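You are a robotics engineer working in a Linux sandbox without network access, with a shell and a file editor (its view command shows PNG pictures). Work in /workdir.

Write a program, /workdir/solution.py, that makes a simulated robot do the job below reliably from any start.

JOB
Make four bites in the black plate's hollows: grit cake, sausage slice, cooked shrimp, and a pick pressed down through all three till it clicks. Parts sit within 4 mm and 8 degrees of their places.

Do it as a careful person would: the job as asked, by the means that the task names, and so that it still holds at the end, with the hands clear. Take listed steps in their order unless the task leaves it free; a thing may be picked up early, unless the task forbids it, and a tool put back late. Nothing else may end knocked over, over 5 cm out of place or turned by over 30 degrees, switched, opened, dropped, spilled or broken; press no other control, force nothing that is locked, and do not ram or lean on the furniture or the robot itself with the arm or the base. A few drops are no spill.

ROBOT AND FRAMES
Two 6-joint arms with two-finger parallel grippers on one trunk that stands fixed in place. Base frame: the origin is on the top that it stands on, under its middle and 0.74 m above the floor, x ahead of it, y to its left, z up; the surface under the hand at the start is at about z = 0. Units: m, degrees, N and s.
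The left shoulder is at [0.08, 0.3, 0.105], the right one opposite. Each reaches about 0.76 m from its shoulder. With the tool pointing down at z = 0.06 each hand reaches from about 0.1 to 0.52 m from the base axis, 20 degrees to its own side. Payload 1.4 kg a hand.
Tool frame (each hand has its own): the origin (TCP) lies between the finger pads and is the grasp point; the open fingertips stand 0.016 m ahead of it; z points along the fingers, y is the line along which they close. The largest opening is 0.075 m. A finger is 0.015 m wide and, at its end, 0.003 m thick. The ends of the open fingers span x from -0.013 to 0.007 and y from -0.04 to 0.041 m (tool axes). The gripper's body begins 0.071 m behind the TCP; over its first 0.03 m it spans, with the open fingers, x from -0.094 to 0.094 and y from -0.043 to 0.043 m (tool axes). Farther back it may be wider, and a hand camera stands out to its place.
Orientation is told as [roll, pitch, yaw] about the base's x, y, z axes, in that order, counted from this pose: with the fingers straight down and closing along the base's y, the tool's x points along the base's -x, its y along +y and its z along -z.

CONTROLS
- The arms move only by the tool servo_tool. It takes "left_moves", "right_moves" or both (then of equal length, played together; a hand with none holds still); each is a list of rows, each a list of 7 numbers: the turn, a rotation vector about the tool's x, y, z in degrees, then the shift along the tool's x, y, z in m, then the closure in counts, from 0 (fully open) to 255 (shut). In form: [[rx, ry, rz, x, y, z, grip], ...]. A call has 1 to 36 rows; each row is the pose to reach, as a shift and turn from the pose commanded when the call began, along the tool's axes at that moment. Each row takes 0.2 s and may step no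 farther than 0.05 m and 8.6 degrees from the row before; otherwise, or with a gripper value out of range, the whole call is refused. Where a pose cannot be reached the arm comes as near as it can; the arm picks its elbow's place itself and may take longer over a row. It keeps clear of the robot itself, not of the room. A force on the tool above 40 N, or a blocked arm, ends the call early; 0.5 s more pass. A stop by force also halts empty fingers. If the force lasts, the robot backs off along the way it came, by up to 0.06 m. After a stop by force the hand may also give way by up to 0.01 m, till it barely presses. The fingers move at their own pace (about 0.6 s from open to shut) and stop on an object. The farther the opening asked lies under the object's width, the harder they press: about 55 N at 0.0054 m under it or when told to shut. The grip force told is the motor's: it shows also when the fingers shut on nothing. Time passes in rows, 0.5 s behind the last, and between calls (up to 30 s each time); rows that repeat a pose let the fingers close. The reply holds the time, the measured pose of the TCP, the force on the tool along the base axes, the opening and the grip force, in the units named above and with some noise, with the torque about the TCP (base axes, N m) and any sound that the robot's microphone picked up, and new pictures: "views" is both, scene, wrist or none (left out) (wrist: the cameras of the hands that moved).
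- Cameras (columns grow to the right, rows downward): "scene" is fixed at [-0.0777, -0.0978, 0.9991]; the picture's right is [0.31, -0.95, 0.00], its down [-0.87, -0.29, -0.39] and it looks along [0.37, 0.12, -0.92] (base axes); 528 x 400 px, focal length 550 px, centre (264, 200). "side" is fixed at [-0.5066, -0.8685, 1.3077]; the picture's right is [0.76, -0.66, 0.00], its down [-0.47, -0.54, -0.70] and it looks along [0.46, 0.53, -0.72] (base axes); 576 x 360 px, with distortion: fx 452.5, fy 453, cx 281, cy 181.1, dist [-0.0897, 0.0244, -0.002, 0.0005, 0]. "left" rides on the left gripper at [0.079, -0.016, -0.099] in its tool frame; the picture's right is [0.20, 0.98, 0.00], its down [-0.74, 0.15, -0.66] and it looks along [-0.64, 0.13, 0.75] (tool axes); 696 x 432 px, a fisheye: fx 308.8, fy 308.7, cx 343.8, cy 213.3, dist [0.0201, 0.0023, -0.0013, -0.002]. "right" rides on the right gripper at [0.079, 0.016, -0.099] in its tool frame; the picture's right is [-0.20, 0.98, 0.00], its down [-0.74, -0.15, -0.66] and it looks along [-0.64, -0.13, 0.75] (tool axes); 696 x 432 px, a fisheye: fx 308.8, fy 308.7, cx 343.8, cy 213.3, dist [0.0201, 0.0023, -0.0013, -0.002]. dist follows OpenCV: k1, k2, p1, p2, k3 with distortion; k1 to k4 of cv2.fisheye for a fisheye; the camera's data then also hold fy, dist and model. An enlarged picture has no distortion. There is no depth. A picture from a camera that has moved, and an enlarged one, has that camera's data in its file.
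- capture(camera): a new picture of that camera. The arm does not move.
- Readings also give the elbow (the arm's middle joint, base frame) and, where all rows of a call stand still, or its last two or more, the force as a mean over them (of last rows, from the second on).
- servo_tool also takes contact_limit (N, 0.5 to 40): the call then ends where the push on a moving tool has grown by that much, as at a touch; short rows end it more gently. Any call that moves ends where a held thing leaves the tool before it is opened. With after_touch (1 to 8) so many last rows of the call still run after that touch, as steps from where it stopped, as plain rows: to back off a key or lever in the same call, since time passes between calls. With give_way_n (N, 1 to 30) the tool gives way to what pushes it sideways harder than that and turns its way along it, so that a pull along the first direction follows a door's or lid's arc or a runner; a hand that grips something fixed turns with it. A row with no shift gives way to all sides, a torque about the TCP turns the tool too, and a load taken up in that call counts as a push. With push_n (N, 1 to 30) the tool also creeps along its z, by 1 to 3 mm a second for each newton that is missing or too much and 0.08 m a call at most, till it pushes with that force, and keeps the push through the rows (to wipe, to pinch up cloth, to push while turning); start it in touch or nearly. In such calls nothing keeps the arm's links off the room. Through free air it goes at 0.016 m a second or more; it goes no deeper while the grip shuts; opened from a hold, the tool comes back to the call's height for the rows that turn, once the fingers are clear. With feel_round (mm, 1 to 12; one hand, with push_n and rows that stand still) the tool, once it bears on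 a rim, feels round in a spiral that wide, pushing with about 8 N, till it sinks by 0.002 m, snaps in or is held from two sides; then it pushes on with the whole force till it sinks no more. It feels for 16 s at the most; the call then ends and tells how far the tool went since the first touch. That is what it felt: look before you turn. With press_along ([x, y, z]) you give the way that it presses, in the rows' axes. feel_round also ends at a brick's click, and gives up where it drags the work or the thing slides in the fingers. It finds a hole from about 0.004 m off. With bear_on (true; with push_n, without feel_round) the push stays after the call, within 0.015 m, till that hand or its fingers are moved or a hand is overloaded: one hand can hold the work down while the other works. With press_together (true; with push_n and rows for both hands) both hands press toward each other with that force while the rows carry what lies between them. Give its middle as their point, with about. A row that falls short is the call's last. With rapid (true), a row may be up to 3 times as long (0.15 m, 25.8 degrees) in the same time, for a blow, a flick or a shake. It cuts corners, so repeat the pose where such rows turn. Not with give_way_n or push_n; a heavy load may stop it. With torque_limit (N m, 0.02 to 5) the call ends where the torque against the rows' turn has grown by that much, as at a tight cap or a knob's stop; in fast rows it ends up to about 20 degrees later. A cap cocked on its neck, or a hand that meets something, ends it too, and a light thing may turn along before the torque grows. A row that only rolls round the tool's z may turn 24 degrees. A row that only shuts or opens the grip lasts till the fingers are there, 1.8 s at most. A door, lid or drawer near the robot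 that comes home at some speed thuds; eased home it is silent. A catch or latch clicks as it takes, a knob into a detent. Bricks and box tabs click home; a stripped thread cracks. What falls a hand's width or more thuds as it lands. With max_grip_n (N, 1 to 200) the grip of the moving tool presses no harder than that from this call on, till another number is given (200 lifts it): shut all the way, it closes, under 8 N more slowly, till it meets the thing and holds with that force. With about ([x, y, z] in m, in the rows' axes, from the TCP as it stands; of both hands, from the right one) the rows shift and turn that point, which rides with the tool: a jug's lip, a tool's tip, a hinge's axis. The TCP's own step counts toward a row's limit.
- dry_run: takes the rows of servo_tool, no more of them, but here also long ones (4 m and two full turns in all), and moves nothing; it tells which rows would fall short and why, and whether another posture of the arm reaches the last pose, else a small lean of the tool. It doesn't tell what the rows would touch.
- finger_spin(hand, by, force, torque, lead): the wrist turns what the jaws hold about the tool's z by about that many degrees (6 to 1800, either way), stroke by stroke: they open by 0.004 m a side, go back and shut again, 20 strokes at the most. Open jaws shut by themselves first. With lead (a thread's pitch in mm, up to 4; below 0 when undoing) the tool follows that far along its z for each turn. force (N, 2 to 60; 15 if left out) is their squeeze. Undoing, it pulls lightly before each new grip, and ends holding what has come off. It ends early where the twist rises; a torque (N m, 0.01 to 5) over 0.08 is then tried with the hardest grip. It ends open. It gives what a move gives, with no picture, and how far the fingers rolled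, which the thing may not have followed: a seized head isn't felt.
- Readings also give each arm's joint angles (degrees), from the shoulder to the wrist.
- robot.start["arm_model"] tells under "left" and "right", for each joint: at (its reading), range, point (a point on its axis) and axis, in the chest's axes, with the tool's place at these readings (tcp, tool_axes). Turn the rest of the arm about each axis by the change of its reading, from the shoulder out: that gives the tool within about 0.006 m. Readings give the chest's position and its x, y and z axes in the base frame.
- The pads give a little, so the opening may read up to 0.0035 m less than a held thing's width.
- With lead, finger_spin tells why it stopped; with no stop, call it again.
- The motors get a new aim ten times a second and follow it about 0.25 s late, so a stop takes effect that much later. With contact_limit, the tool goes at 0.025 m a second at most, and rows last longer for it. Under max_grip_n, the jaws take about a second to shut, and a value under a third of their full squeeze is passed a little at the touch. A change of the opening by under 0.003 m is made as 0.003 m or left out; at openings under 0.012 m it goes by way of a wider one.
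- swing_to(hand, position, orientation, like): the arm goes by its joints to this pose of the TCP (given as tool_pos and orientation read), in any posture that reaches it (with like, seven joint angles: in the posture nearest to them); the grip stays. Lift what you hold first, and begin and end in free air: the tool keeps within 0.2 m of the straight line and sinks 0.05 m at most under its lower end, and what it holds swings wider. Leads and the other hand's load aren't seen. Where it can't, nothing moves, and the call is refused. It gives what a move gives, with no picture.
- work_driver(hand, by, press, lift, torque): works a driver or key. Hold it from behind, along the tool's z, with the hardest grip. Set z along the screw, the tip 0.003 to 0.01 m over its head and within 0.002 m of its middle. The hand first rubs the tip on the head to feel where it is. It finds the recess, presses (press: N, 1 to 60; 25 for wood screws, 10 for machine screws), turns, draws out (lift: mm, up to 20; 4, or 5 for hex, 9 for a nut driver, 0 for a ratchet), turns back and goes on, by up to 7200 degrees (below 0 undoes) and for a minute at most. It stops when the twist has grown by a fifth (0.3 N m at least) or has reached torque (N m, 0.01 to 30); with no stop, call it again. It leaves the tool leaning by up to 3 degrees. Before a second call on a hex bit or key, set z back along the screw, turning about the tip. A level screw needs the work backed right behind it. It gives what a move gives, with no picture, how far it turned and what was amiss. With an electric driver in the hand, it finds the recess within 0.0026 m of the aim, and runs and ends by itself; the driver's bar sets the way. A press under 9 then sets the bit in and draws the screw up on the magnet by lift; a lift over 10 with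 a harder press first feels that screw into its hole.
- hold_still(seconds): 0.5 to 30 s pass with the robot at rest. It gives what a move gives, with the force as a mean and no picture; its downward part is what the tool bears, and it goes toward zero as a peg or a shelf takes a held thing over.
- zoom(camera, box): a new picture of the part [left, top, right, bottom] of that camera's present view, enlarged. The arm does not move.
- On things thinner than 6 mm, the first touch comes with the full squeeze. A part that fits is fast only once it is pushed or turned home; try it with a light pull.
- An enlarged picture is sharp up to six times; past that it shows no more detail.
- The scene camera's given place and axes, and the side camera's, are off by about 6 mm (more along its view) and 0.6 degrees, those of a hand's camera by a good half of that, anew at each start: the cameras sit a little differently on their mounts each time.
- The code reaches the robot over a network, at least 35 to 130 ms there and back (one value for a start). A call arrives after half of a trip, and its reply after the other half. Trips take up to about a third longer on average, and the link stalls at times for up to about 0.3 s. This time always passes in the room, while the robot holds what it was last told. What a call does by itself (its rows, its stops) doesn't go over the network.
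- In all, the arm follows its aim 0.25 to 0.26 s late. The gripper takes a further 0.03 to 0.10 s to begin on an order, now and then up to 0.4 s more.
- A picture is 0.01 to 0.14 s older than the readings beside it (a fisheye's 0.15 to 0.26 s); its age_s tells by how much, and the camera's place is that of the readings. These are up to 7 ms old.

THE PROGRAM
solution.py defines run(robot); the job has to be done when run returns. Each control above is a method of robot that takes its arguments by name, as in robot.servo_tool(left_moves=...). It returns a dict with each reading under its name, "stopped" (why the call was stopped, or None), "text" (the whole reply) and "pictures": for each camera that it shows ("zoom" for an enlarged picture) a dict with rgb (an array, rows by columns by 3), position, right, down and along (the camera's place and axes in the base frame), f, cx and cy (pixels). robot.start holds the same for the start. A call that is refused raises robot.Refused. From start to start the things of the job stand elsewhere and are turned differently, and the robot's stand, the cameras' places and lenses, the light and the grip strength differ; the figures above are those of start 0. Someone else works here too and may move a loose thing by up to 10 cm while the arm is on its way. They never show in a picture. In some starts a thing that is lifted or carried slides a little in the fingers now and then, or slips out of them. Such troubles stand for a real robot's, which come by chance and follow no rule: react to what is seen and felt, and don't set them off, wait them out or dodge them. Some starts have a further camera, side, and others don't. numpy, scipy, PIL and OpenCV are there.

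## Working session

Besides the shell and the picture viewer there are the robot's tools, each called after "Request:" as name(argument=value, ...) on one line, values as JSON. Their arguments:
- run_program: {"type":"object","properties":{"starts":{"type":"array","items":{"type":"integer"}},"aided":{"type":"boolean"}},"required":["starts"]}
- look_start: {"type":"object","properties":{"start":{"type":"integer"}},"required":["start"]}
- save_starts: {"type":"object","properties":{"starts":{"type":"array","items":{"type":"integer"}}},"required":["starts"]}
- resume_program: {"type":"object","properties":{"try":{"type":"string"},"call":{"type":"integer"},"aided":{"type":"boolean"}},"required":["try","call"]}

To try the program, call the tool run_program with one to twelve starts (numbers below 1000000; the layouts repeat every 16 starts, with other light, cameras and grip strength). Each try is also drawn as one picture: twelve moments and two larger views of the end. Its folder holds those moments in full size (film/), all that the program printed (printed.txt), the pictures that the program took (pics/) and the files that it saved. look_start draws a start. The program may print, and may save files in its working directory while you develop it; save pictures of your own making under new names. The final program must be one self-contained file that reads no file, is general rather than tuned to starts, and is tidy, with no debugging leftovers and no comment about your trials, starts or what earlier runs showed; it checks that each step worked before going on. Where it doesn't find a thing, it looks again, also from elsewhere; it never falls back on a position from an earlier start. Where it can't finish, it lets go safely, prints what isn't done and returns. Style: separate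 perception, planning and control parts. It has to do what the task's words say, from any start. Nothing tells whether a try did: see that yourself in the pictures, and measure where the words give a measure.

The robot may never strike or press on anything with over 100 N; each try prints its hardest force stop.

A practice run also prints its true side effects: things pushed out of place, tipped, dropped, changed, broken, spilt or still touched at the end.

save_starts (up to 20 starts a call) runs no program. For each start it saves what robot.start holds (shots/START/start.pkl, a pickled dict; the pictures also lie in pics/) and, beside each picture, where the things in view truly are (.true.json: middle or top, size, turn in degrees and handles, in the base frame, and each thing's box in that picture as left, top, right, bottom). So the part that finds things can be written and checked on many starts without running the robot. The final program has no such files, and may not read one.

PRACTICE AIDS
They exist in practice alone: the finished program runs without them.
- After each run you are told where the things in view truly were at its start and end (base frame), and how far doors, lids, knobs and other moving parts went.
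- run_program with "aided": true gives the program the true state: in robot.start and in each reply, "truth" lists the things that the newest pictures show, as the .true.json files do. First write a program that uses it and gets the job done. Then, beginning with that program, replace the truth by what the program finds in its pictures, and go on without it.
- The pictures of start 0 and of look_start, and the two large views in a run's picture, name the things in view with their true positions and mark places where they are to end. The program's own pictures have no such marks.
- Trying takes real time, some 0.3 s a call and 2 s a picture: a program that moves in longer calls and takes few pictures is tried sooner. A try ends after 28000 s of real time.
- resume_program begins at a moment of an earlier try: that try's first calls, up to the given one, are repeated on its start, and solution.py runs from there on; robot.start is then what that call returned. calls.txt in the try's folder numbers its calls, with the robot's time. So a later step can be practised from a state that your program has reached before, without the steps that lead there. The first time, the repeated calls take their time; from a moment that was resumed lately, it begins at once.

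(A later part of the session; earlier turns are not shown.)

```bash
cd /workdir && wc -l src/* && cat src/d2_job.py
```

```text
   47 src/a2_things.py
  110 src/a_geometry.py
  112 src/b0_shapes.py
  130 src/b1_view.py
   74 src/b2_find.py
   68 src/b3_fit.py
   57 src/b4_calibrate.py
   46 src/b5_measure.py
   97 src/c1_kinematics.py
  148 src/c2_room.py
   97 src/c3_world.py
  126 src/c4_moves.py
  224 src/d1_arm.py
  343 src/d2_job.py
 1679 total


LOOKOUT_AZIMUTHS = np.array([40, -20, -80, 145, 100]) * DEG
MOST_SETBACKS = 14
MOST_ATTEMPTS = 4  # to place a part before it is put back and taken anew


class Job:
    """Surveys the table and moves the parts one by one, checking each."""

    def __init__(self, robot):
        self.robot = robot
        self.arms = [Arm(robot, name) for name in ("right", "left")]
        self.world = World([arm.kinematics for arm in self.arms])
        self.scene_pose = camera_pose(robot.start["pictures"]["scene"])
        self.busy = None  # the arm that is not parked
        self.last_goal = None  # an arm and the posture that it was sent to
        self.move, self.in_hand = None, None  # of the part that is held
        self.came_from, self.attempts = None, 0
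        self.phantoms = []  # parts that were not there when the hand came

    # ------------------------------------------------------------------ getting about

    def go(self, arm, posture, slack=0.003):
        """Takes an arm to a posture, with the other one parked."""
        if self.busy is not arm:
            self.park()
        load = load_balls(self.move.part.kind, self.in_hand) if self.move and self.move.arm is arm else ()
        self.last_goal = arm, posture
        route = plan_route(self.world.space(arm.kinematics, slack=slack), arm.angles, posture, arm.opening, load, arm.barred_leg)
        if route is None:
            raise NoWay(f"the {arm.name} arm has no free way")
        self.busy = arm
        arm.travel(route)

    def park(self):
        if self.busy:
            self.go(self.busy, parked(self.busy.kinematics))
            self.busy = None

    def shun(self):
        if self.last_goal:
            arm, posture = self.last_goal
            self.world.shunned[arm.kinematics].append(posture)

    def fold_arms(self):
        """Parks the arms before anything is known of the table: up first, then aside."""
        for arm in self.arms:
            kinematics = arm.kinematics
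            folded = np.r_[arm.angles[0], parked(kinematics)[1:4], arm.angles[4:]]
            arm.travel([arm.angles, *raised(kinematics, arm.angles, 0.07), folded, parked(kinematics)])

    # ------------------------------------------------------------------ looking

    def scene_view(self):
        return View(self.robot.capture(camera="scene")["pictures"]["scene"], self.scene_pose)

    def close_up(self, camera, whole, point):
        middle, half = whole.project(point), max(0.06 * whole.scale(point), 50)
        box = np.clip([middle - half, middle + half], 0, whole.rgb.shape[1::-1]).astype(int).ravel().tolist()
        return View(self.robot.zoom(camera=camera, box=box)["pictures"]["zoom"], whole.pose)

    def locate_plate(self, view):
        """The first time, the plate's size also tells how high the scene camera is."""
        first = self.world.plate is None
        guess = find_plate(TopView(view, PLATE_SIZE[2]))[0]
        fit = refine(view, PLATE_OUTLINE, guess, spread(0.01, 0.01 if first else 0.0001, 0.01, 3), (5, 4, 3, 2))
        if fit.support < SURE:
            raise Setback("the plate is not to be seen")
        self.world.plate = level(origin(fit.pose) * [1, 1, 0], heading(fit.pose))
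        view.pose = self.scene_pose = shifted(self.scene_pose, -origin(fit.pose) * UP)

    def locate_card(self, top):
        fit = refine(top.view, CARD_SHAPE, find_card(top)[0], spread(0.02, 0.0001, 0.01, 3), (10, 8, 6, 4, 3))
        if fit.support < SURE:
            raise Setback("the recipe card is not to be seen")
        self.world.card = fit.pose

    def add_parts(self, camera, whole, table):
        """Adds the loose parts that a view shows, each confirmed in a close-up. Known false alarms come last."""
        world = self.world
        candidates = find_parts(whole.without(solids(world.loose + world.placed()), 1), table)
        for candidate in sorted(candidates, key=lambda part: is_among(part, self.phantoms)):
            if self.short_of(candidate.kind) and not is_among(candidate, world.loose):
                view = self.close_up(camera, whole, apply(candidate.pose, candidate.kind.height * UP))
                part = measure_part(view, candidate, 0.008)
                if part.score > VERY_SURE:
                    world.loose.append(part)

    def wanted(self, kind):
        return len(self.world.lacking(kind)) - bool(self.move and self.move.part.kind is kind)

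    def short_of(self, kind):
        return sum(part.kind is kind for part in self.world.loose) < self.wanted(kind)

    def survey(self):
        """Finds everything afresh with the arms parked. Parts that do not show are taken to lie where they did."""
        self.park()
        view = self.scene_view()
        self.locate_plate(view)
        top = TopView(view, 0.0)
        self.locate_card(top)
        earlier, self.world.loose = self.world.loose, []
        self.add_parts("scene", view, top.table)
        for part in earlier:
            if self.short_of(part.kind) and not is_among(part, self.world.loose):
                self.world.loose.append(part)
        self.world.map_table([top, TopView(View(self.robot.start["pictures"]["scene"], self.scene_pose), 0.0)])

    def search_further(self):
        """While parts are missing, each arm swings round to uncover the table and to look for itself."""
        for arm, azimuth in itertools.product(self.arms, LOOKOUT_AZIMUTHS):
            if not any(self.short_of(kind) for kind in KINDS):
                break
            try:
                self.go(arm, lookout(arm.kinematics, azimuth))
            except NoWay:
                continue
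            whole = Snapshot(self.robot.capture(camera=arm.name)["pictures"][arm.name], arm.angles, arm.opening)
            self.add_parts("scene", self.scene_view(), None)
            self.add_parts(arm.name, hand_view(whole, arm.kinematics, arm.mount), None)

    def calibrate_arm(self, arm):
        """Finds an arm's errors from its views of the plate, and ties it to the scene camera there."""
        kinematics, plate, snapshots = arm.kinematics, self.world.plate, []
        arm.open(FULL_OPENING)
        for posture in calibration_postures(self.world.space(kinematics, slack=0.02), plate):
            with contextlib.suppress(NoWay):
                self.go(arm, posture, 0.02)
                snapshots.append(arm.snapshot())
        self.park()
        self.locate_plate(self.scene_view())
        if len(snapshots) < 4 or apart(plate, self.world.plate) > 0.003:
            raise Setback("the plate was not seen often enough in one place")
        mount, support = find_mount(snapshots, arm.mount)
        mount, seen, misfits = calibrate(snapshots, kinematics, mount, plate, 0.012)
        if support < SURE or np.sum(misfits < 6) < len(misfits) - 1:
            kinematics.set_errors(USUAL_ERRORS[:6], USUAL_ERRORS[6:12])
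            raise Setback(f"the {arm.name} hand's views of the plate do not agree")
        arm.mount, arm.calibrated, kinematics.stand = mount, True, plate @ inverse(seen) @ kinematics.stand

    # ------------------------------------------------------------------ taking

    def choose(self, kind, hollows):
        move = choose_move(self.world, self.arms, kind, hollows, self.busy)
        if move is None:
            raise Setback(f"no {kind.name} is to be found")
        if move.cost >= NO_WAY:
            move = choose_relay(self.world, self.arms, move)
        if move.cost >= NO_WAY:
            raise Setback(f"a {kind.name} lies out of reach")
        return move

    def sight(self, move):
        """Brings the open hand over the part and looks. Tells whether the part lies as planned for."""
        arm, part, kind = move.arm, move.part, move.part.kind
        if self.busy is not arm:
            self.park()
        arm.open(kind.width + PLAY_TO_TAKE)
        self.go(arm, arm.kinematics.solve(hover(part.pose @ move.grip, kind)))
        seen = measure_part(arm.look(), part, 0.02)
        if seen.score < SURE:
            self.world.loose.remove(part)
            self.phantoms.append(part)
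            raise Setback(f"a {kind.name} is no longer where it was seen")
        miss, part.pose = difference(seen.pose, part.pose), seen.pose
        return np.linalg.norm(miss[:2]) < 0.009 and abs(miss[5]) < 10 * DEG

    def take(self, move):
        arm, part, kind = move.arm, move.part, move.part.kind
        tool = part.pose @ move.grip
        if not arm.may_go([shifted(tool, kind.lift * UP), tool]):
            raise NoWay(f"the {arm.name} arm would meet the robot's body")
        for height, within in ((0.005, 0.002), (0, 0.001)):
            miss = arm.settle(shifted(tool, height * UP), PAD_POINT, within, within)
            if np.linalg.norm(miss[:3]) > 0.004:
                raise Setback(f"the fingers did not get round a {kind.name}")
        arm.shut(kind.force)
        if not arm.holds(kind):
            raise Setback(f"the fingers did not close on a {kind.name}")
        self.world.loose.remove(part)
        off_middle = (origin(inverse(arm.tool) @ part.pose) - origin(inverse(move.grip)))[1]
        self.move, self.in_hand = move, frame([0, -off_middle, 0]) @ inverse(arm.tool) @ part.pose
        self.came_from, self.attempts, tool = part.pose, 0, arm.tool
        arm.rise(kind.lift)
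        self.check_load()
        if kind is PICK:
            self.came_from = level([*origin(tool @ self.in_hand)[:2], origin(part.pose)[2]])

    def check_load(self):
        """Measures how the held part sits in the fingers, and returns the rest of that view."""
        arm, kind = self.move.arm, self.move.part.kind
        view = arm.look()
        held = measure_held(view, Part(kind, arm.tool @ self.in_hand), arm.tool)
        if not arm.holds(kind) and arm.opening < 0.8 * kind.width:
            raise Setback(f"the {kind.name} has left the fingers")
        if arm.holds(kind) and held.score > 0.8 * SURE:
            self.in_hand = inverse(arm.tool) @ held.pose
        elif self.move.spot is not self.came_from:
            self.turn_back()
            raise NoWay(f"the {kind.name} sits askew in the fingers")
        return view.without(solids([held]), 5)

    def turn_back(self):
        """The held part is to go back to where it came from."""
        self.move = self.move._replace(hollow=None, spot=self.came_from)

    # ------------------------------------------------------------------ placing

    def target(self):
        move = self.move
        return move.spot if move.hollow is None else self.world.goal(move.part.kind, move.hollow)

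    def align(self, view, *parts):
        """Puts the plate where a hand's view shows it; these parts may hide some of it."""
        world = self.world
        fit = measure_plate(view.without(solids([*parts, *world.loose, *world.placed()]), 8), world.plate)
        if fit.support < SURE or apart(fit.pose, world.plate) > 0.01:
            raise Setback("the plate is not where it was")
        world.plate = level(origin(fit.pose), heading(fit.pose))

    def check_bite(self, view, hollow):
        """The top part of a bite must still lie as it was left."""
        for part in self.world.stack(hollow)[-1:]:
            seen = measure_part(view, part, 0.012, 0.0002)
            if seen.score < SURE or apart(seen.pose, part.pose) > 0.003:
                self.world.bites[hollow].pop()
                raise Setback(f"the {part.kind.name} of bite {hollow + 1} has moved")

    def bring(self):
        """Carries the held part over its target and looks at both. Returns the pose for the part."""
        arm, kind = self.move.arm, self.move.part.kind
        goal = choose_release(self.world.space(arm.kinematics), kind, self.target(), self.in_hand)
        if goal is None:
            raise NoWay(f"the {kind.name} cannot be left as it is held")
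        spin = inverse(self.target()) @ goal
        self.go(arm, arm.kinematics.solve(hover(goal @ inverse(self.in_hand), kind)))
        view = self.check_load()
        if self.move.hollow is not None:
            self.align(view)
            self.check_bite(view, self.move.hollow)
        return self.target() @ spin

    def set_down(self, arm, tool):
        arm.settle(shifted(tool, 0.007 * UP), origin(self.in_hand))
        arm.settle(shifted(tool, 0.0006 * UP), origin(self.in_hand), 0.0009, 0.003, 5)

    def thread(self, arm, tool):
        """Leads the pick's tip through the shrimp's curl and down the holes."""
        arm.snapped = False
        for height in (0.046, 0.03):
            arm.settle(shifted(tool, height * UP), origin(self.in_hand))
        for height in (0.018, 0.005):
            arm.slide(shifted(tool, height * UP), 0.004)
            if difference(arm.tool, tool)[2] > height + 0.004:
                raise Setback("the pick missed the hole")

    def place(self):
        self.attempts += 1
        if self.attempts > MOST_ATTEMPTS:
            self.turn_back()
        move, arm, kind = self.move, self.move.arm, self.move.part.kind
        goal = self.bring()
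        tool = goal @ inverse(self.in_hand)
        if kind is not PICK:
            self.set_down(arm, tool)
        else:
            self.thread(arm, tool)
            if move.hollow is not None and not arm.press(tool, range(3, 31, 3)):
                raise Setback("the pick did not click")
        self.move = None
        arm.open(arm.opening + 0.002 + PLAY_TO_LEAVE)
        arm.rise(kind.lift)
        arm.slide(hover(tool, kind))
        self.inspect(arm, Part(kind, goal), move.hollow)

    def inspect(self, arm, part, hollow):
        """A part that was let go counts for its bite if it sits well; else it is loose again."""
        world, view = self.world, arm.look()
        if hollow is not None:
            on_plate = inverse(world.plate) @ part.pose
            self.align(view, part)
            part.pose = world.plate @ on_plate
        seen = measure_part(view, part, 0.012, 0.0002)
        if seen.score < SURE:
            raise Setback(f"the {part.kind.name} is not where it was left")
        if hollow is not None and (part.kind is PICK or sits_well(seen, part, world.site(hollow))):
            world.bites[hollow].append(Part(part.kind, inverse(world.site(hollow)) @ seen.pose))
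        else:
            world.loose.append(seen)

    # ------------------------------------------------------------------ the whole

    def take_stock(self):
        """Gets clear of the work and finds out how things stand."""
        if self.busy:
            if not self.move and self.busy.closure == SHUT:
                self.busy.open(self.busy.opening + PLAY_TO_LEAVE)
            self.busy.withdraw()
        if self.move and not self.move.arm.holds(self.move.part.kind):
            self.move = None
        self.survey()
        for arm in self.arms:
            if not arm.calibrated:
                self.calibrate_arm(arm)
        self.search_further()

    def build(self):
        for _ in range(5 * len(KINDS) * len(HOLLOWS)):
            try:
                if self.move:
                    self.place()
                elif step := self.world.next_step():
                    move = self.choose(*step)
                    if self.sight(move):
                        self.take(move)
                else:
                    return
            except NoWay:
                self.shun()

    def work(self):
        self.fold_arms()
        for _ in range(MOST_SETBACKS):
            try:
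                self.take_stock()
                self.build()
                break
            except Setback as setback:
                print(f"Setback: {setback}.")
                self.shun()
        self.park()

    def report(self):
        for hollow, bite in enumerate(self.world.bites):
            lacks = ", ".join(kind.name for kind in KINDS[len(bite):])
            print(f"Bite {hollow + 1}:", f"not done, it lacks: {lacks}." if lacks else "done.")


def run(robot):
    job = Job(robot)
    job.work()
    job.report()
```

```bash
cd /workdir && cat src/c3_world.py src/c4_moves.py
```

```text
class World:
    """What is known of the table, in the scene camera's reckoning. A bite's parts have their poses in its hollow's frame."""

    def __init__(self, arms):
        self.arms = arms
        self.plate, self.card, self.clutter = None, None, None
        self.loose, self.stands, self.spots = [], [], []
        self.bites = [[] for _ in HOLLOWS]
        self.shunned = {arm: [] for arm in arms}
        self.retakes = Counter()

    def site(self, hollow):
        return self.plate @ frame(HOLLOWS[hollow])

    def stack(self, hollow):
        return [Part(part.kind, self.site(hollow) @ part.pose) for part in self.bites[hollow]]

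    def placed(self):
        return [part for hollow in range(len(HOLLOWS)) for part in self.stack(hollow)]

    def lacking(self, kind):
        return [hollow for hollow, bite in enumerate(self.bites) if len(bite) <= KINDS.index(kind)]

    def next_step(self):
        """The kind of part that the card asks for next and the hollows that it may go to; None when all is done."""
        for kind, hollows in STEPS:
            waiting = [hollow for hollow in self.lacking(kind) if hollow in hollows]
            if waiting:
                return kind, waiting
        return None

    def on_plate(self, part):
        return rounded_box(*origin(inverse(self.plate) @ part.pose)[:2], *PLATE_SIZE[:2] / 2, PLATE_CORNER) < 0

    def strays(self):
        """The loose parts on the plate, topmost first."""
        return sorted(filter(self.on_plate, self.loose), key=lambda part: -origin(part.pose)[2])

    def move_plate(self, pose):
        for part in self.strays():
            part.pose = pose @ inverse(self.plate) @ part.pose
        self.plate = pose

    def file(self, part, hollow):
        """A loose part that lies in its place becomes the top of that bite."""
        self.loose.remove(part)
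        self.bites[hollow].append(Part(part.kind, inverse(self.site(hollow)) @ part.pose))

    def unfile(self, hollow):
        """The top of a bite becomes a loose part."""
        self.loose.append(self.stack(hollow)[-1])
        self.bites[hollow].pop()
        return self.loose[-1]

    def sits_well(self, part, hollow):
        """Whether a part lies safely within the job's limits, and so that a pick will pass. The margin shrinks with each retake."""
        goal, more = self.goal(part.kind, hollow), min(self.retakes[part.kind, hollow], 3)
        if part.kind in (CAKE, PICK):
            return apart(part.pose, goal) < (0.0027 if part.kind is CAKE else 0.005) + 0.0004 * more
        return apart(part.pose, self.site(hollow)) < 0.0027 + 0.0003 * more and apart(part.pose, goal) < 0.002 + 0.0005 * more and (
            part.kind is SAUSAGE or abs(wrap(heading(part.pose) - heading(goal))) < (5 + 0.7 * more) * DEG)

    def goal(self, kind, hollow):
        """A pick goes over the holes beneath it; a slice half way between the cake's hole and the hollow's middle."""
        holes = [origin(part.pose) for part in self.bites[hollow][:2]]
        marks = {PICK: holes, SAUSAGE: [*holes[:1], UP]}.get(kind) or [UP]
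        return self.site(hollow) @ level([*np.mean(marks, axis=0)[:2], kind.seat], SHRIMP_TURN)

    def prisms(self, but=None, slack=0.003):
        """All things on the table but one, those that are less well known taken as wider by slack."""
        card = self.card @ frame(axes=turn([0, CARD_LEAN, 0])) @ frame([0.1, 0, 0])
        prisms = [block(card, 0.2 + 2 * slack, CARD_WIDTH + 2 * slack, CARD_LENGTH),
                  block(self.card @ frame([WALL_BEHIND_CARD + 0.5, 0, 0]), 1, 3, 1),
                  block(self.plate, *PLATE_SIZE, PLATE_CORNER), *self.stands]
        prisms += [post(part.pose, part.kind.radius + slack, part.kind.height) for part in self.loose if part is not but]
        return prisms + [post(part.pose, part.kind.radius, part.kind.height) for part in self.placed()]

    def space(self, kinematics, but=None, slack=0.003):
        return Space(kinematics, self.prisms(but, slack) + robot_prisms(self.arms, kinematics), self.clutter, self.shunned[kinematics])

    def map_table(self, tops):
        """Notes the holder and tray, the clutter and the free spots from top views, of which the first is the newest."""
        bare = tops[0].bare()
        self.stands = [stand for stand in self.stands if not sample(np.uint8(bare), TopView.cells(origin(stand.pose)[None]), 0)]
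        for part in self.loose:
            foot = level(origin(part.pose) * [1, 1, 0])
            if part.kind in STANDS and not self.on_plate(part) and all(apart(foot, stand.pose) > 0.01 for stand in self.stands):
                self.stands.append(post(foot, *STANDS[part.kind]))
        distance = prism_distance(self.prisms() + robot_prisms(self.arms), tops[0].points)
        clear = np.uint8((distance < 0.045) | np.any([top.bare() for top in tops], axis=0) | ~np.any([top.seen for top in tops], axis=0))
        outside, inside = (cv2.distanceTransform(mask, cv2.DIST_L2, 5) for mask in (clear, 1 - clear))
        self.clutter = np.minimum(outside - inside, 1000) * TopView.STEP
        free = np.minimum(cv2.distanceTransform(np.uint8(bare), cv2.DIST_L2, 5) * TopView.STEP, distance)
        between_arms = (abs(tops[0].points[..., 1]) < 0.3) & (abs(tops[0].points[..., 0] - 0.25) < 0.2)
        self.spots = [origin(pose) for pose, _ in tops[0].peaks([free * between_arms], 0.04, 0.07)]


LEANS = np.array([-35, -28, -20, -10, 0, 7, 15, 22, 29, 35, 40, 44, 48]) * DEG
SPINS = np.arange(0, 360, 10) * DEG
SHRIMP_PINCH = 65 * DEG  # the line along which it is closed on best
PLAY_TO_TAKE, PLAY_TO_LEAVE = 0.018, 0.012  # of the open fingers
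NO_WAY = 100.0

# An arm takes a part with the tool at grip, in the part's frame; it goes to a hollow, or first to a spot on the table.
Move = namedtuple("Move", "cost arm part grip hollow spot")


def grips(kind):
    """The tool's poses on a part, for each lean and spin."""
    axes = turn(np.outer(SPINS, UP)) @ turn(np.outer(-LEANS, [0, 1, 0]))[:, None] @ FINGERS_DOWN
    lowest = (axes @ (FINGER * [1, 0, 1] - PAD_POINT).T)[..., 2, :].min(-1)
    return frame(np.multiply.outer(kind.clearance - lowest, UP) - axes @ PAD_POINT + SHRIMP_MIDDLE * (kind is SHRIMP), axes)


def grip_costs(kind):
    costs = ((LEANS[:, None] - kind.lean) / (30 * DEG)) ** 2 + 0 * SPINS
    if kind is SHRIMP:
        askew = abs(wrap(2 * (SPINS + 90 * DEG - SHRIMP_PINCH))) / 2
        costs += np.where(askew < 26 * DEG, (askew / (25 * DEG)) ** 2, np.inf)
    return costs


def hover(tool, kind):
    """Above this pose of the tool, and so far on that the camera sees past a held part."""
    ahead = unit(np.cross(tool[..., :3, 1], UP))
    lean = np.sum(ahead * tool[..., :3, 2], -1, keepdims=True)
    return shifted(tool, kind.lift * UP + np.clip(0.012 - 0.06 * lean, 0, None) * ahead)


def posture_costs(space, tools, kind, play):
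    """What it costs to have the hand at these poses and above them: nearness to things and to the arm's limits."""
    total = 0
    for poses in (tools, hover(tools, kind)):
        angles = space.kinematics.solve(poses).reshape(-1, 6)
        room, cost = space.rate(angles, kind.width + play)
        ease = np.minimum(space.kinematics.margin(angles), 0.6 * np.nan_to_num(angles[:, 2] - 5 * DEG))
        cost += np.clip(1 - ease / (15 * DEG), 0, None) ** 2 + 0.5 * angles[:, 4] ** 2 + 0.02 * angles[:, 5] ** 2
        for other in space.shunned:
            cost += 3 / (1 + np.sum((angles - other) ** 2, 1) / (15 * DEG) ** 2)
        total = total + np.where((room > LEAST_ROOM) & (ease > 5 * DEG), cost, np.inf)
    return total.reshape(tools.shape[:-2])


def best_grip(kind, taking, leaving):
    """The cheapest grip that serves at both ends, and its cost. A round part may be left at any spin."""
    costs = grip_costs(kind) + taking + (leaving if kind is SHRIMP else leaving.min(1, keepdims=True))
    return min(costs.min(), NO_WAY), grips(kind)[np.unravel_index(costs.argmin(), costs.shape)]


def choose_move(world, arms, parts, lacking, hollows, busy):
    """The next of these parts for one of these hollows, chosen so that all the lacking ones can be served."""
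    kind, strays = parts[0].kind, [part for part in parts if world.on_plate(part)]
    moves = {}
    for arm in arms:
        space = world.space(arm.kinematics, *strays[:1])
        leaving = [posture_costs(space, world.goal(kind, hollow) @ grips(kind), kind, PLAY_TO_LEAVE) for hollow in lacking]
        for row, part in enumerate(parts):
            taking = posture_costs(world.space(arm.kinematics, part), part.pose @ grips(kind), kind, PLAY_TO_TAKE)
            for column, hollow in enumerate(lacking):
                cost, grip = best_grip(kind, taking, leaving[column])
                if (row, column) not in moves or cost < moves[row, column].cost:
                    moves[row, column] = Move(cost, arm, part, grip, hollow, None)
    costs = np.array([moves[pair].cost for pair in sorted(moves)]).reshape(len(parts), len(lacking))
    paired = [moves[pair] for pair in zip(*linear_sum_assignment(costs))]
    return min((move for move in paired if move.hollow in hollows), default=None,
               key=lambda move: move.cost + (move.arm is not busy))


def choose_relay(world, arms, part, hollow):
    """The best move to a free spot from which the part can go on to its hollow."""
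    kind, best = part.kind, Move(NO_WAY, None, part, None, None, None)
    spaces = [world.space(arm.kinematics, part) for arm in arms]

    def tables(pose, play):
        return [posture_costs(space, pose @ grips(kind), kind, play) for space in spaces]

    taking, leaving = tables(part.pose, PLAY_TO_TAKE), tables(world.goal(kind, hollow), PLAY_TO_LEAVE)
    for spot in world.spots + ([] if world.on_plate(part) else [origin(part.pose)]):
        between = tables(level(spot), PLAY_TO_TAKE)
        for steps in range(0, len(SPINS), 2 if kind is SHRIMP else len(SPINS)):
            turned = np.roll(between, -steps, axis=2)
            onward = min(best_grip(kind, *ends)[0] for ends in zip(turned, leaving))
            for arm, *ends in zip(arms, taking, turned):
                cost, grip = best_grip(kind, *ends)
                if cost + onward < best.cost:
                    best = Move(cost + onward, arm, part, grip, None, level(spot, SPINS[steps]))
    return best


def choose_release(space, kind, goal, in_hand):
    """The goal, spun to suit the arm if the part is round; None if the arm cannot leave it there."""
    goals = goal @ level([0, 0, 0], SPINS[:1] if kind is SHRIMP else SPINS)
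    costs = posture_costs(space, goals @ inverse(in_hand), kind, PLAY_TO_LEAVE)
    return goals[costs.argmin()] if np.isfinite(costs.min()) else None


def load_balls(kind, in_hand):
    """Balls that stand in for a held part."""
    radius = min(kind.radius, kind.height / 2)
    heights = np.linspace(radius, kind.height - radius, int(np.ceil(kind.height / radius / 2)))
    centres = np.unique(np.vstack([ring(kind.radius - radius, height, 8) for height in heights]), axis=0)
    return [[*centre, radius, 0.012] for centre in apply(in_hand, centres)]


def calibration_postures(space, plate, count=7):
    """Postures, as unlike each other as may be, from which the hand's camera sees much of the plate."""
    kinematics, chance = space.kinematics, np.random.default_rng(0)
    along, distance, lean, side, spin = chance.uniform(
        [-0.12, 0.08, -10 * DEG, -20 * DEG, -90 * DEG], [0.12, 0.16, 30 * DEG, 20 * DEG, 90 * DEG], (400, 5)).T
    points = apply(plate, np.outer(along, [1, 0, 0]) + PLATE_SIZE[2] * UP)
    azimuth = np.arctan2(*(points - kinematics.base).T[1::-1])
    axes = Rotation.from_euler("ZYX", np.column_stack([azimuth, -lean, side])).as_matrix() @ turn(np.outer(spin, UP)) @ FINGERS_DOWN
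    postures = kinematics.solve(frame(points - distance[:, None] * axes[:, :, 2], axes))
    postures = postures[(space.rate(postures, FULL_OPENING)[0] > 1) & (postures[:, 2] > 25 * DEG)]
    if len(postures) < count:
        return postures
    scaled = postures / postures.std(0)
    chosen = [np.linalg.norm(scaled - scaled.mean(0), axis=1).argmin()]
    while len(chosen) < count:
        chosen.append(np.linalg.norm(scaled[:, None] - scaled[chosen], axis=2).min(1).argmax())
    return postures[sorted(chosen, key=lambda index: postures[index, 5])]
```

```bash
cd /workdir && cat src/d1_arm.py
```

```text
# ========================================================================================= control

BACKLASH = np.array([0.16, 0.04, 0.01, 0.03, 0.07, 0.04]) * DEG
FRICTION_LAG = np.array([0.24, 0.53, 0.55, 0.55, 0.48, 0.38]) * DEG + BACKLASH
STIFFNESS = np.array([80, 150, 70, 40, 20, 10])
RUN_UPS = np.array(list(itertools.product(*[[-1.9, -1.2, -0.7, 0.7, 1.2, 1.9]] * 5, [0.8]))) * DEG
ROW_SHIFT, ROW_TURN, MOST_ROWS = 0.04, 7 * DEG, 36
SHUT = 255
HAND_BOX = [194, 4, 494, 304]  # the part of a hand's picture with the fingertips and what lies under them


class Setback(Exception):
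    """A step did not go as planned; a fresh look may mend it."""


class NoWay(Setback):
    """A move could not be made, but nothing has been upset; another choice may do."""


class Arm:
    """Moves one arm by its joints, making up for their friction."""

    def __init__(self, robot, name):
        self.robot, self.name = robot, name
        self.kinematics = Kinematics(robot.start["arm_model"][name], robot.start["chest position"])
        self.way = np.zeros(6)  # that each joint last moved
        self.snapped = self.calibrated = False
        self.note(robot.start)
        self.mount = inverse(self.kinematics.forward(self.angles)) @ camera_pose(robot.start["pictures"][name])
        self.aim = None
        self.closure = 0
        self.lag = np.array([-FRICTION_LAG, FRICTION_LAG])

    def note(self, reply):
        axes = Rotation.from_euler("xyz", reply[f"{self.name}_orientation"], degrees=True).as_matrix() @ FINGERS_DOWN
        self.angles = self.kinematics.inverse(frame(reply[f"{self.name}_tool_pos"], axes)) - BACKLASH * self.way
        self.opening = reply[f"{self.name}_opening"]
        self.squeeze = reply[f"{self.name}_grasp_force"]
        self.snapped |= any(sound in str(reply.get("heard")) for sound in ("snap", "click"))

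    @property
    def tool(self):
        return self.kinematics.tool(self.angles)

    def take_aim(self):
        """Rows count from the commanded pose, which is unknown at the start and after a stop."""
        angles = np.clip(self.angles, self.kinematics.low + 2 * DEG, self.kinematics.high - 2 * DEG)
        pose = self.kinematics.forward(angles)
        orientation = Rotation.from_matrix(pose[:3, :3] @ FINGERS_DOWN).as_euler("xyz", degrees=True)
        try:
            self.note(self.robot.swing_to(hand=self.name, position=origin(pose).tolist(), orientation=orientation.tolist()))
        except self.robot.Refused:
            self.note(self.robot.hold_still(seconds=0.5))
        self.aim = angles

    def rows(self, aims):
        steps = inverse(self.kinematics.forward(self.aim)) @ self.kinematics.forward(aims)
        poses = np.hstack([unwound(turn_vector(steps)) / DEG, origin(steps)])
        return {f"{self.name}_moves": [[*pose, self.closure] for pose in poses.tolist()]}

    def first_barred(self, postures):
        """The index of the first of these postures that the robot would not let the arm reach, if any."""
        if self.aim is None:
            self.take_aim()
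        try:
            short = re.search(r"fall short: row (\d+)", self.robot.dry_run(**self.rows(postures))["text"])
        except self.robot.Refused:
            return 0
        return int(short[1]) - 1 if short else None

    def barred_leg(self, route):
        each = MOST_ROWS // (len(route) - 1)
        index = self.first_barred(np.vstack([np.linspace(*leg, each + 1)[1:] for leg in zip(route, route[1:])]))
        return None if index is None else index // each

    def may_go(self, tools):
        """Whether the robot lets the arm go to these poses, and a little nearer to its body."""
        out, across = self.kinematics.bearings(self.angles[0])
        postures = self.kinematics.solve(np.array([shifted(tool, 0.008 * way) for tool in tools for way in (-out, across, -across)]))
        postures = postures[self.kinematics.margin(postures) > 2 * DEG]
        return len(postures) > 0 and self.first_barred(postures) is None

    def send(self, aims, **options):
        """One row for each posture, and more where the step is too long for one."""
        aims = np.clip([self.aim, *aims], self.kinematics.low + 1.5 * DEG, self.kinematics.high - 1.5 * DEG)
        counts = 1 + (self.effort(aims) / 1.15).astype(int)
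        aims = np.vstack([np.linspace(first, second, count + 1)[1:] for first, second, count in zip(aims, aims[1:], counts)])
        for first in range(0, len(aims), MOST_ROWS):
            batch = aims[first:first + MOST_ROWS]
            try:
                reply = self.robot.servo_tool(**self.rows(batch), **options)
            except self.robot.Refused as refusal:
                self.aim = None
                raise Setback(f"the {self.name} arm's move was refused: {refusal}")
            self.note(reply)
            self.aim = batch[-1]
            if reply["stopped"] or "out of reach" in reply["text"]:
                self.aim = None
                raise Setback(f"the {self.name} arm stopped: {reply['stopped'] or 'out of reach'}")

    def effort(self, path):
        """How many rows each step of a path is worth."""
        poses = self.kinematics.forward(path)
        steps = difference(poses[1:], poses[:-1])
        return np.max([np.linalg.norm(steps[:, :3], axis=1) / ROW_SHIFT, np.linalg.norm(steps[:, 3:], axis=1) / ROW_TURN,
                       abs(np.diff(path, axis=0)).max(1) / ROW_TURN], axis=0)

    def follow(self, path, still=0.12 * DEG):
        """Goes through postures; each joint that moves is led by its lag in that direction."""
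        if self.aim is None:
            self.take_aim()
        aims, last = [self.aim], self.angles
        for angles in path:
            moving = (abs(angles - last) > still) | (np.sign(angles - last) == self.way)
            self.way, last = np.where(moving, np.sign(angles - last), self.way), np.where(moving, angles, last)
            aims.append(np.where(moving, angles + np.where(self.way > 0, self.lag[1], self.lag[0]), aims[-1]))
        self.send(aims[1:] + aims[-1:])

    def travel(self, route):
        """Along straight lines in the joints, gathering and losing speed gently."""
        fine = np.vstack([np.linspace(first, second, 40) for first, second in zip([self.angles, *route[1:-1]], route[1:])])
        marks = np.r_[0, np.cumsum(self.effort(fine) + 1e-9)]
        count = int(marks[-1]) + 3
        speeds = np.minimum(np.minimum(np.arange(1, count + 1), np.arange(count, 0, -1)), 3)
        stops = np.cumsum(speeds) / speeds.sum() * marks[-1]
        self.follow(np.column_stack([np.interp(stops, marks, column) for column in fine.T]))

    def line(self, tool, step):
        """Postures on the straight way to a pose of the tool."""
        change = difference(tool, self.tool)
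        count = 1 + int(max(np.linalg.norm(change[:3]) / step, np.linalg.norm(change[3:]) / (3 * DEG)))
        path = self.kinematics.solve(nudged(self.tool, np.outer(np.arange(1, count + 1) / count, change)))
        if self.kinematics.margin(path).min() < 0:
            raise Setback(f"the {self.name} arm cannot reach there")
        return path

    def slide(self, tool, step=0.012):
        self.follow(self.line(tool, step))

    def rise(self, height, slope=0.0):
        """Up as far as the arm can, and away from the shoulder by slope."""
        way = UP + slope * self.kinematics.bearings(self.angles[0])[0]
        path = self.kinematics.solve(shifted(self.tool, np.outer(np.linspace(0, height, 2 + int(height / 0.008))[1:], way)))
        self.follow(path[np.logical_and.accumulate(self.kinematics.margin(path) > 2 * DEG)])

    def withdraw(self):
        """Up out of the work; outward as well where the way straight up is barred."""
        for slope in (0, 0.4, 1.0):
            with contextlib.suppress(Setback):
                return self.rise(max(0.14 - origin(self.tool)[2], 0.01), slope)

    def settle(self, tool, point=(0, 0, 0), sideways=0.0007, upright=0.0015, tries=7, blocked=0.005):
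        """Brings a point of the tool to its place from above with all joints sliding, which repeats well.

        Returns the miss. It does not try again where the tool stays higher than blocked.
        """
        goal, spot = self.line(tool, 1.0)[-1], frame(point)
        motion = difference(self.kinematics.tool(goal + 1e-5 * np.eye(6)) @ spot, self.kinematics.tool(goal) @ spot).T / 1e-5
        moves = RUN_UPS @ motion[:3].T
        run_up = RUN_UPS[np.argmin(np.linalg.norm(moves[:, :2], axis=1) + 0.3 * abs(moves[:, 2] - 0.007))]
        weights = 1 / np.array([0.0003] * 3 + [0.3 * DEG] * 3)
        gain = np.linalg.pinv(np.vstack([motion * weights[:, None], np.eye(6) / (0.15 * DEG)]))[:, :6] * weights
        sides = (run_up < 0).astype(int), np.arange(6)
        for _ in range(tries):
            lead_in = self.line(self.kinematics.tool(goal + run_up), 0.015)
            self.follow([*lead_in, *(goal + np.outer([1, 0.6, 0.3, 0.1, 0], run_up))])
            miss = difference(tool @ spot, self.tool @ spot)
            if miss[2] < -blocked:
                break
            self.lag[sides] = np.clip(self.lag[sides] + 0.5 * gain @ miss, *np.sort(np.outer([0, 2.2], -np.sign(run_up) * FRICTION_LAG), axis=0))
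            if np.linalg.norm(miss[:2]) < sideways and abs(miss[2]) < upright:
                break
        return miss

    def press(self, tool, forces):
        """Presses straight down from this pose, harder step by step, until something clicks. Tells whether it did."""
        drift = np.zeros(6)
        for force in forces:
            drift[2] = difference(self.tool, tool)[2] - 0.001
            angles = self.kinematics.solve(nudged(tool, drift))
            torques = -force * self.kinematics.jacobian(angles)[2]
            aim = angles + torques / STIFFNESS + np.clip(torques / 0.5, -1, 1) * FRICTION_LAG
            self.send(self.aim + np.outer([1 / 3, 2 / 3, 1, 1, 1], aim - self.aim))
            if self.snapped:
                break
            drift += [0.6, 0.6, 0, 0.4, 0.4, 0.4] * difference(tool, self.tool)
        self.send(np.linspace(self.aim, self.angles, 4)[1:])
        return self.snapped

    def snapshot(self):
        return Snapshot(self.robot.zoom(camera=self.name, box=HAND_BOX)["pictures"]["zoom"], self.angles, self.opening)

    def look(self):
        return hand_view(self.snapshot(), self.kinematics, self.mount)

    def rest(self, rows, **options):
        if self.aim is None:
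            self.take_aim()
        self.send(np.tile(self.aim, (rows, 1)), **options)

    def open(self, opening):
        closure = int(np.clip((FULL_OPENING - opening) / FULL_OPENING * SHUT, 0, SHUT))
        if closure != self.closure:
            self.closure = closure
            self.rest(3)

    def shut(self, force):
        """Closes the fingers until they stand still."""
        self.closure = SHUT
        self.rest(6, max_grip_n=force)
        for _ in range(3):
            before = self.opening
            self.rest(1)
            if before - self.opening < 0.001:
                break

    def holds(self, kind):
        return self.closure == SHUT and abs(self.opening - kind.width) < 0.13 * kind.width

    @property
    def empty(self):
        return self.closure != SHUT or self.opening < 0.002
```

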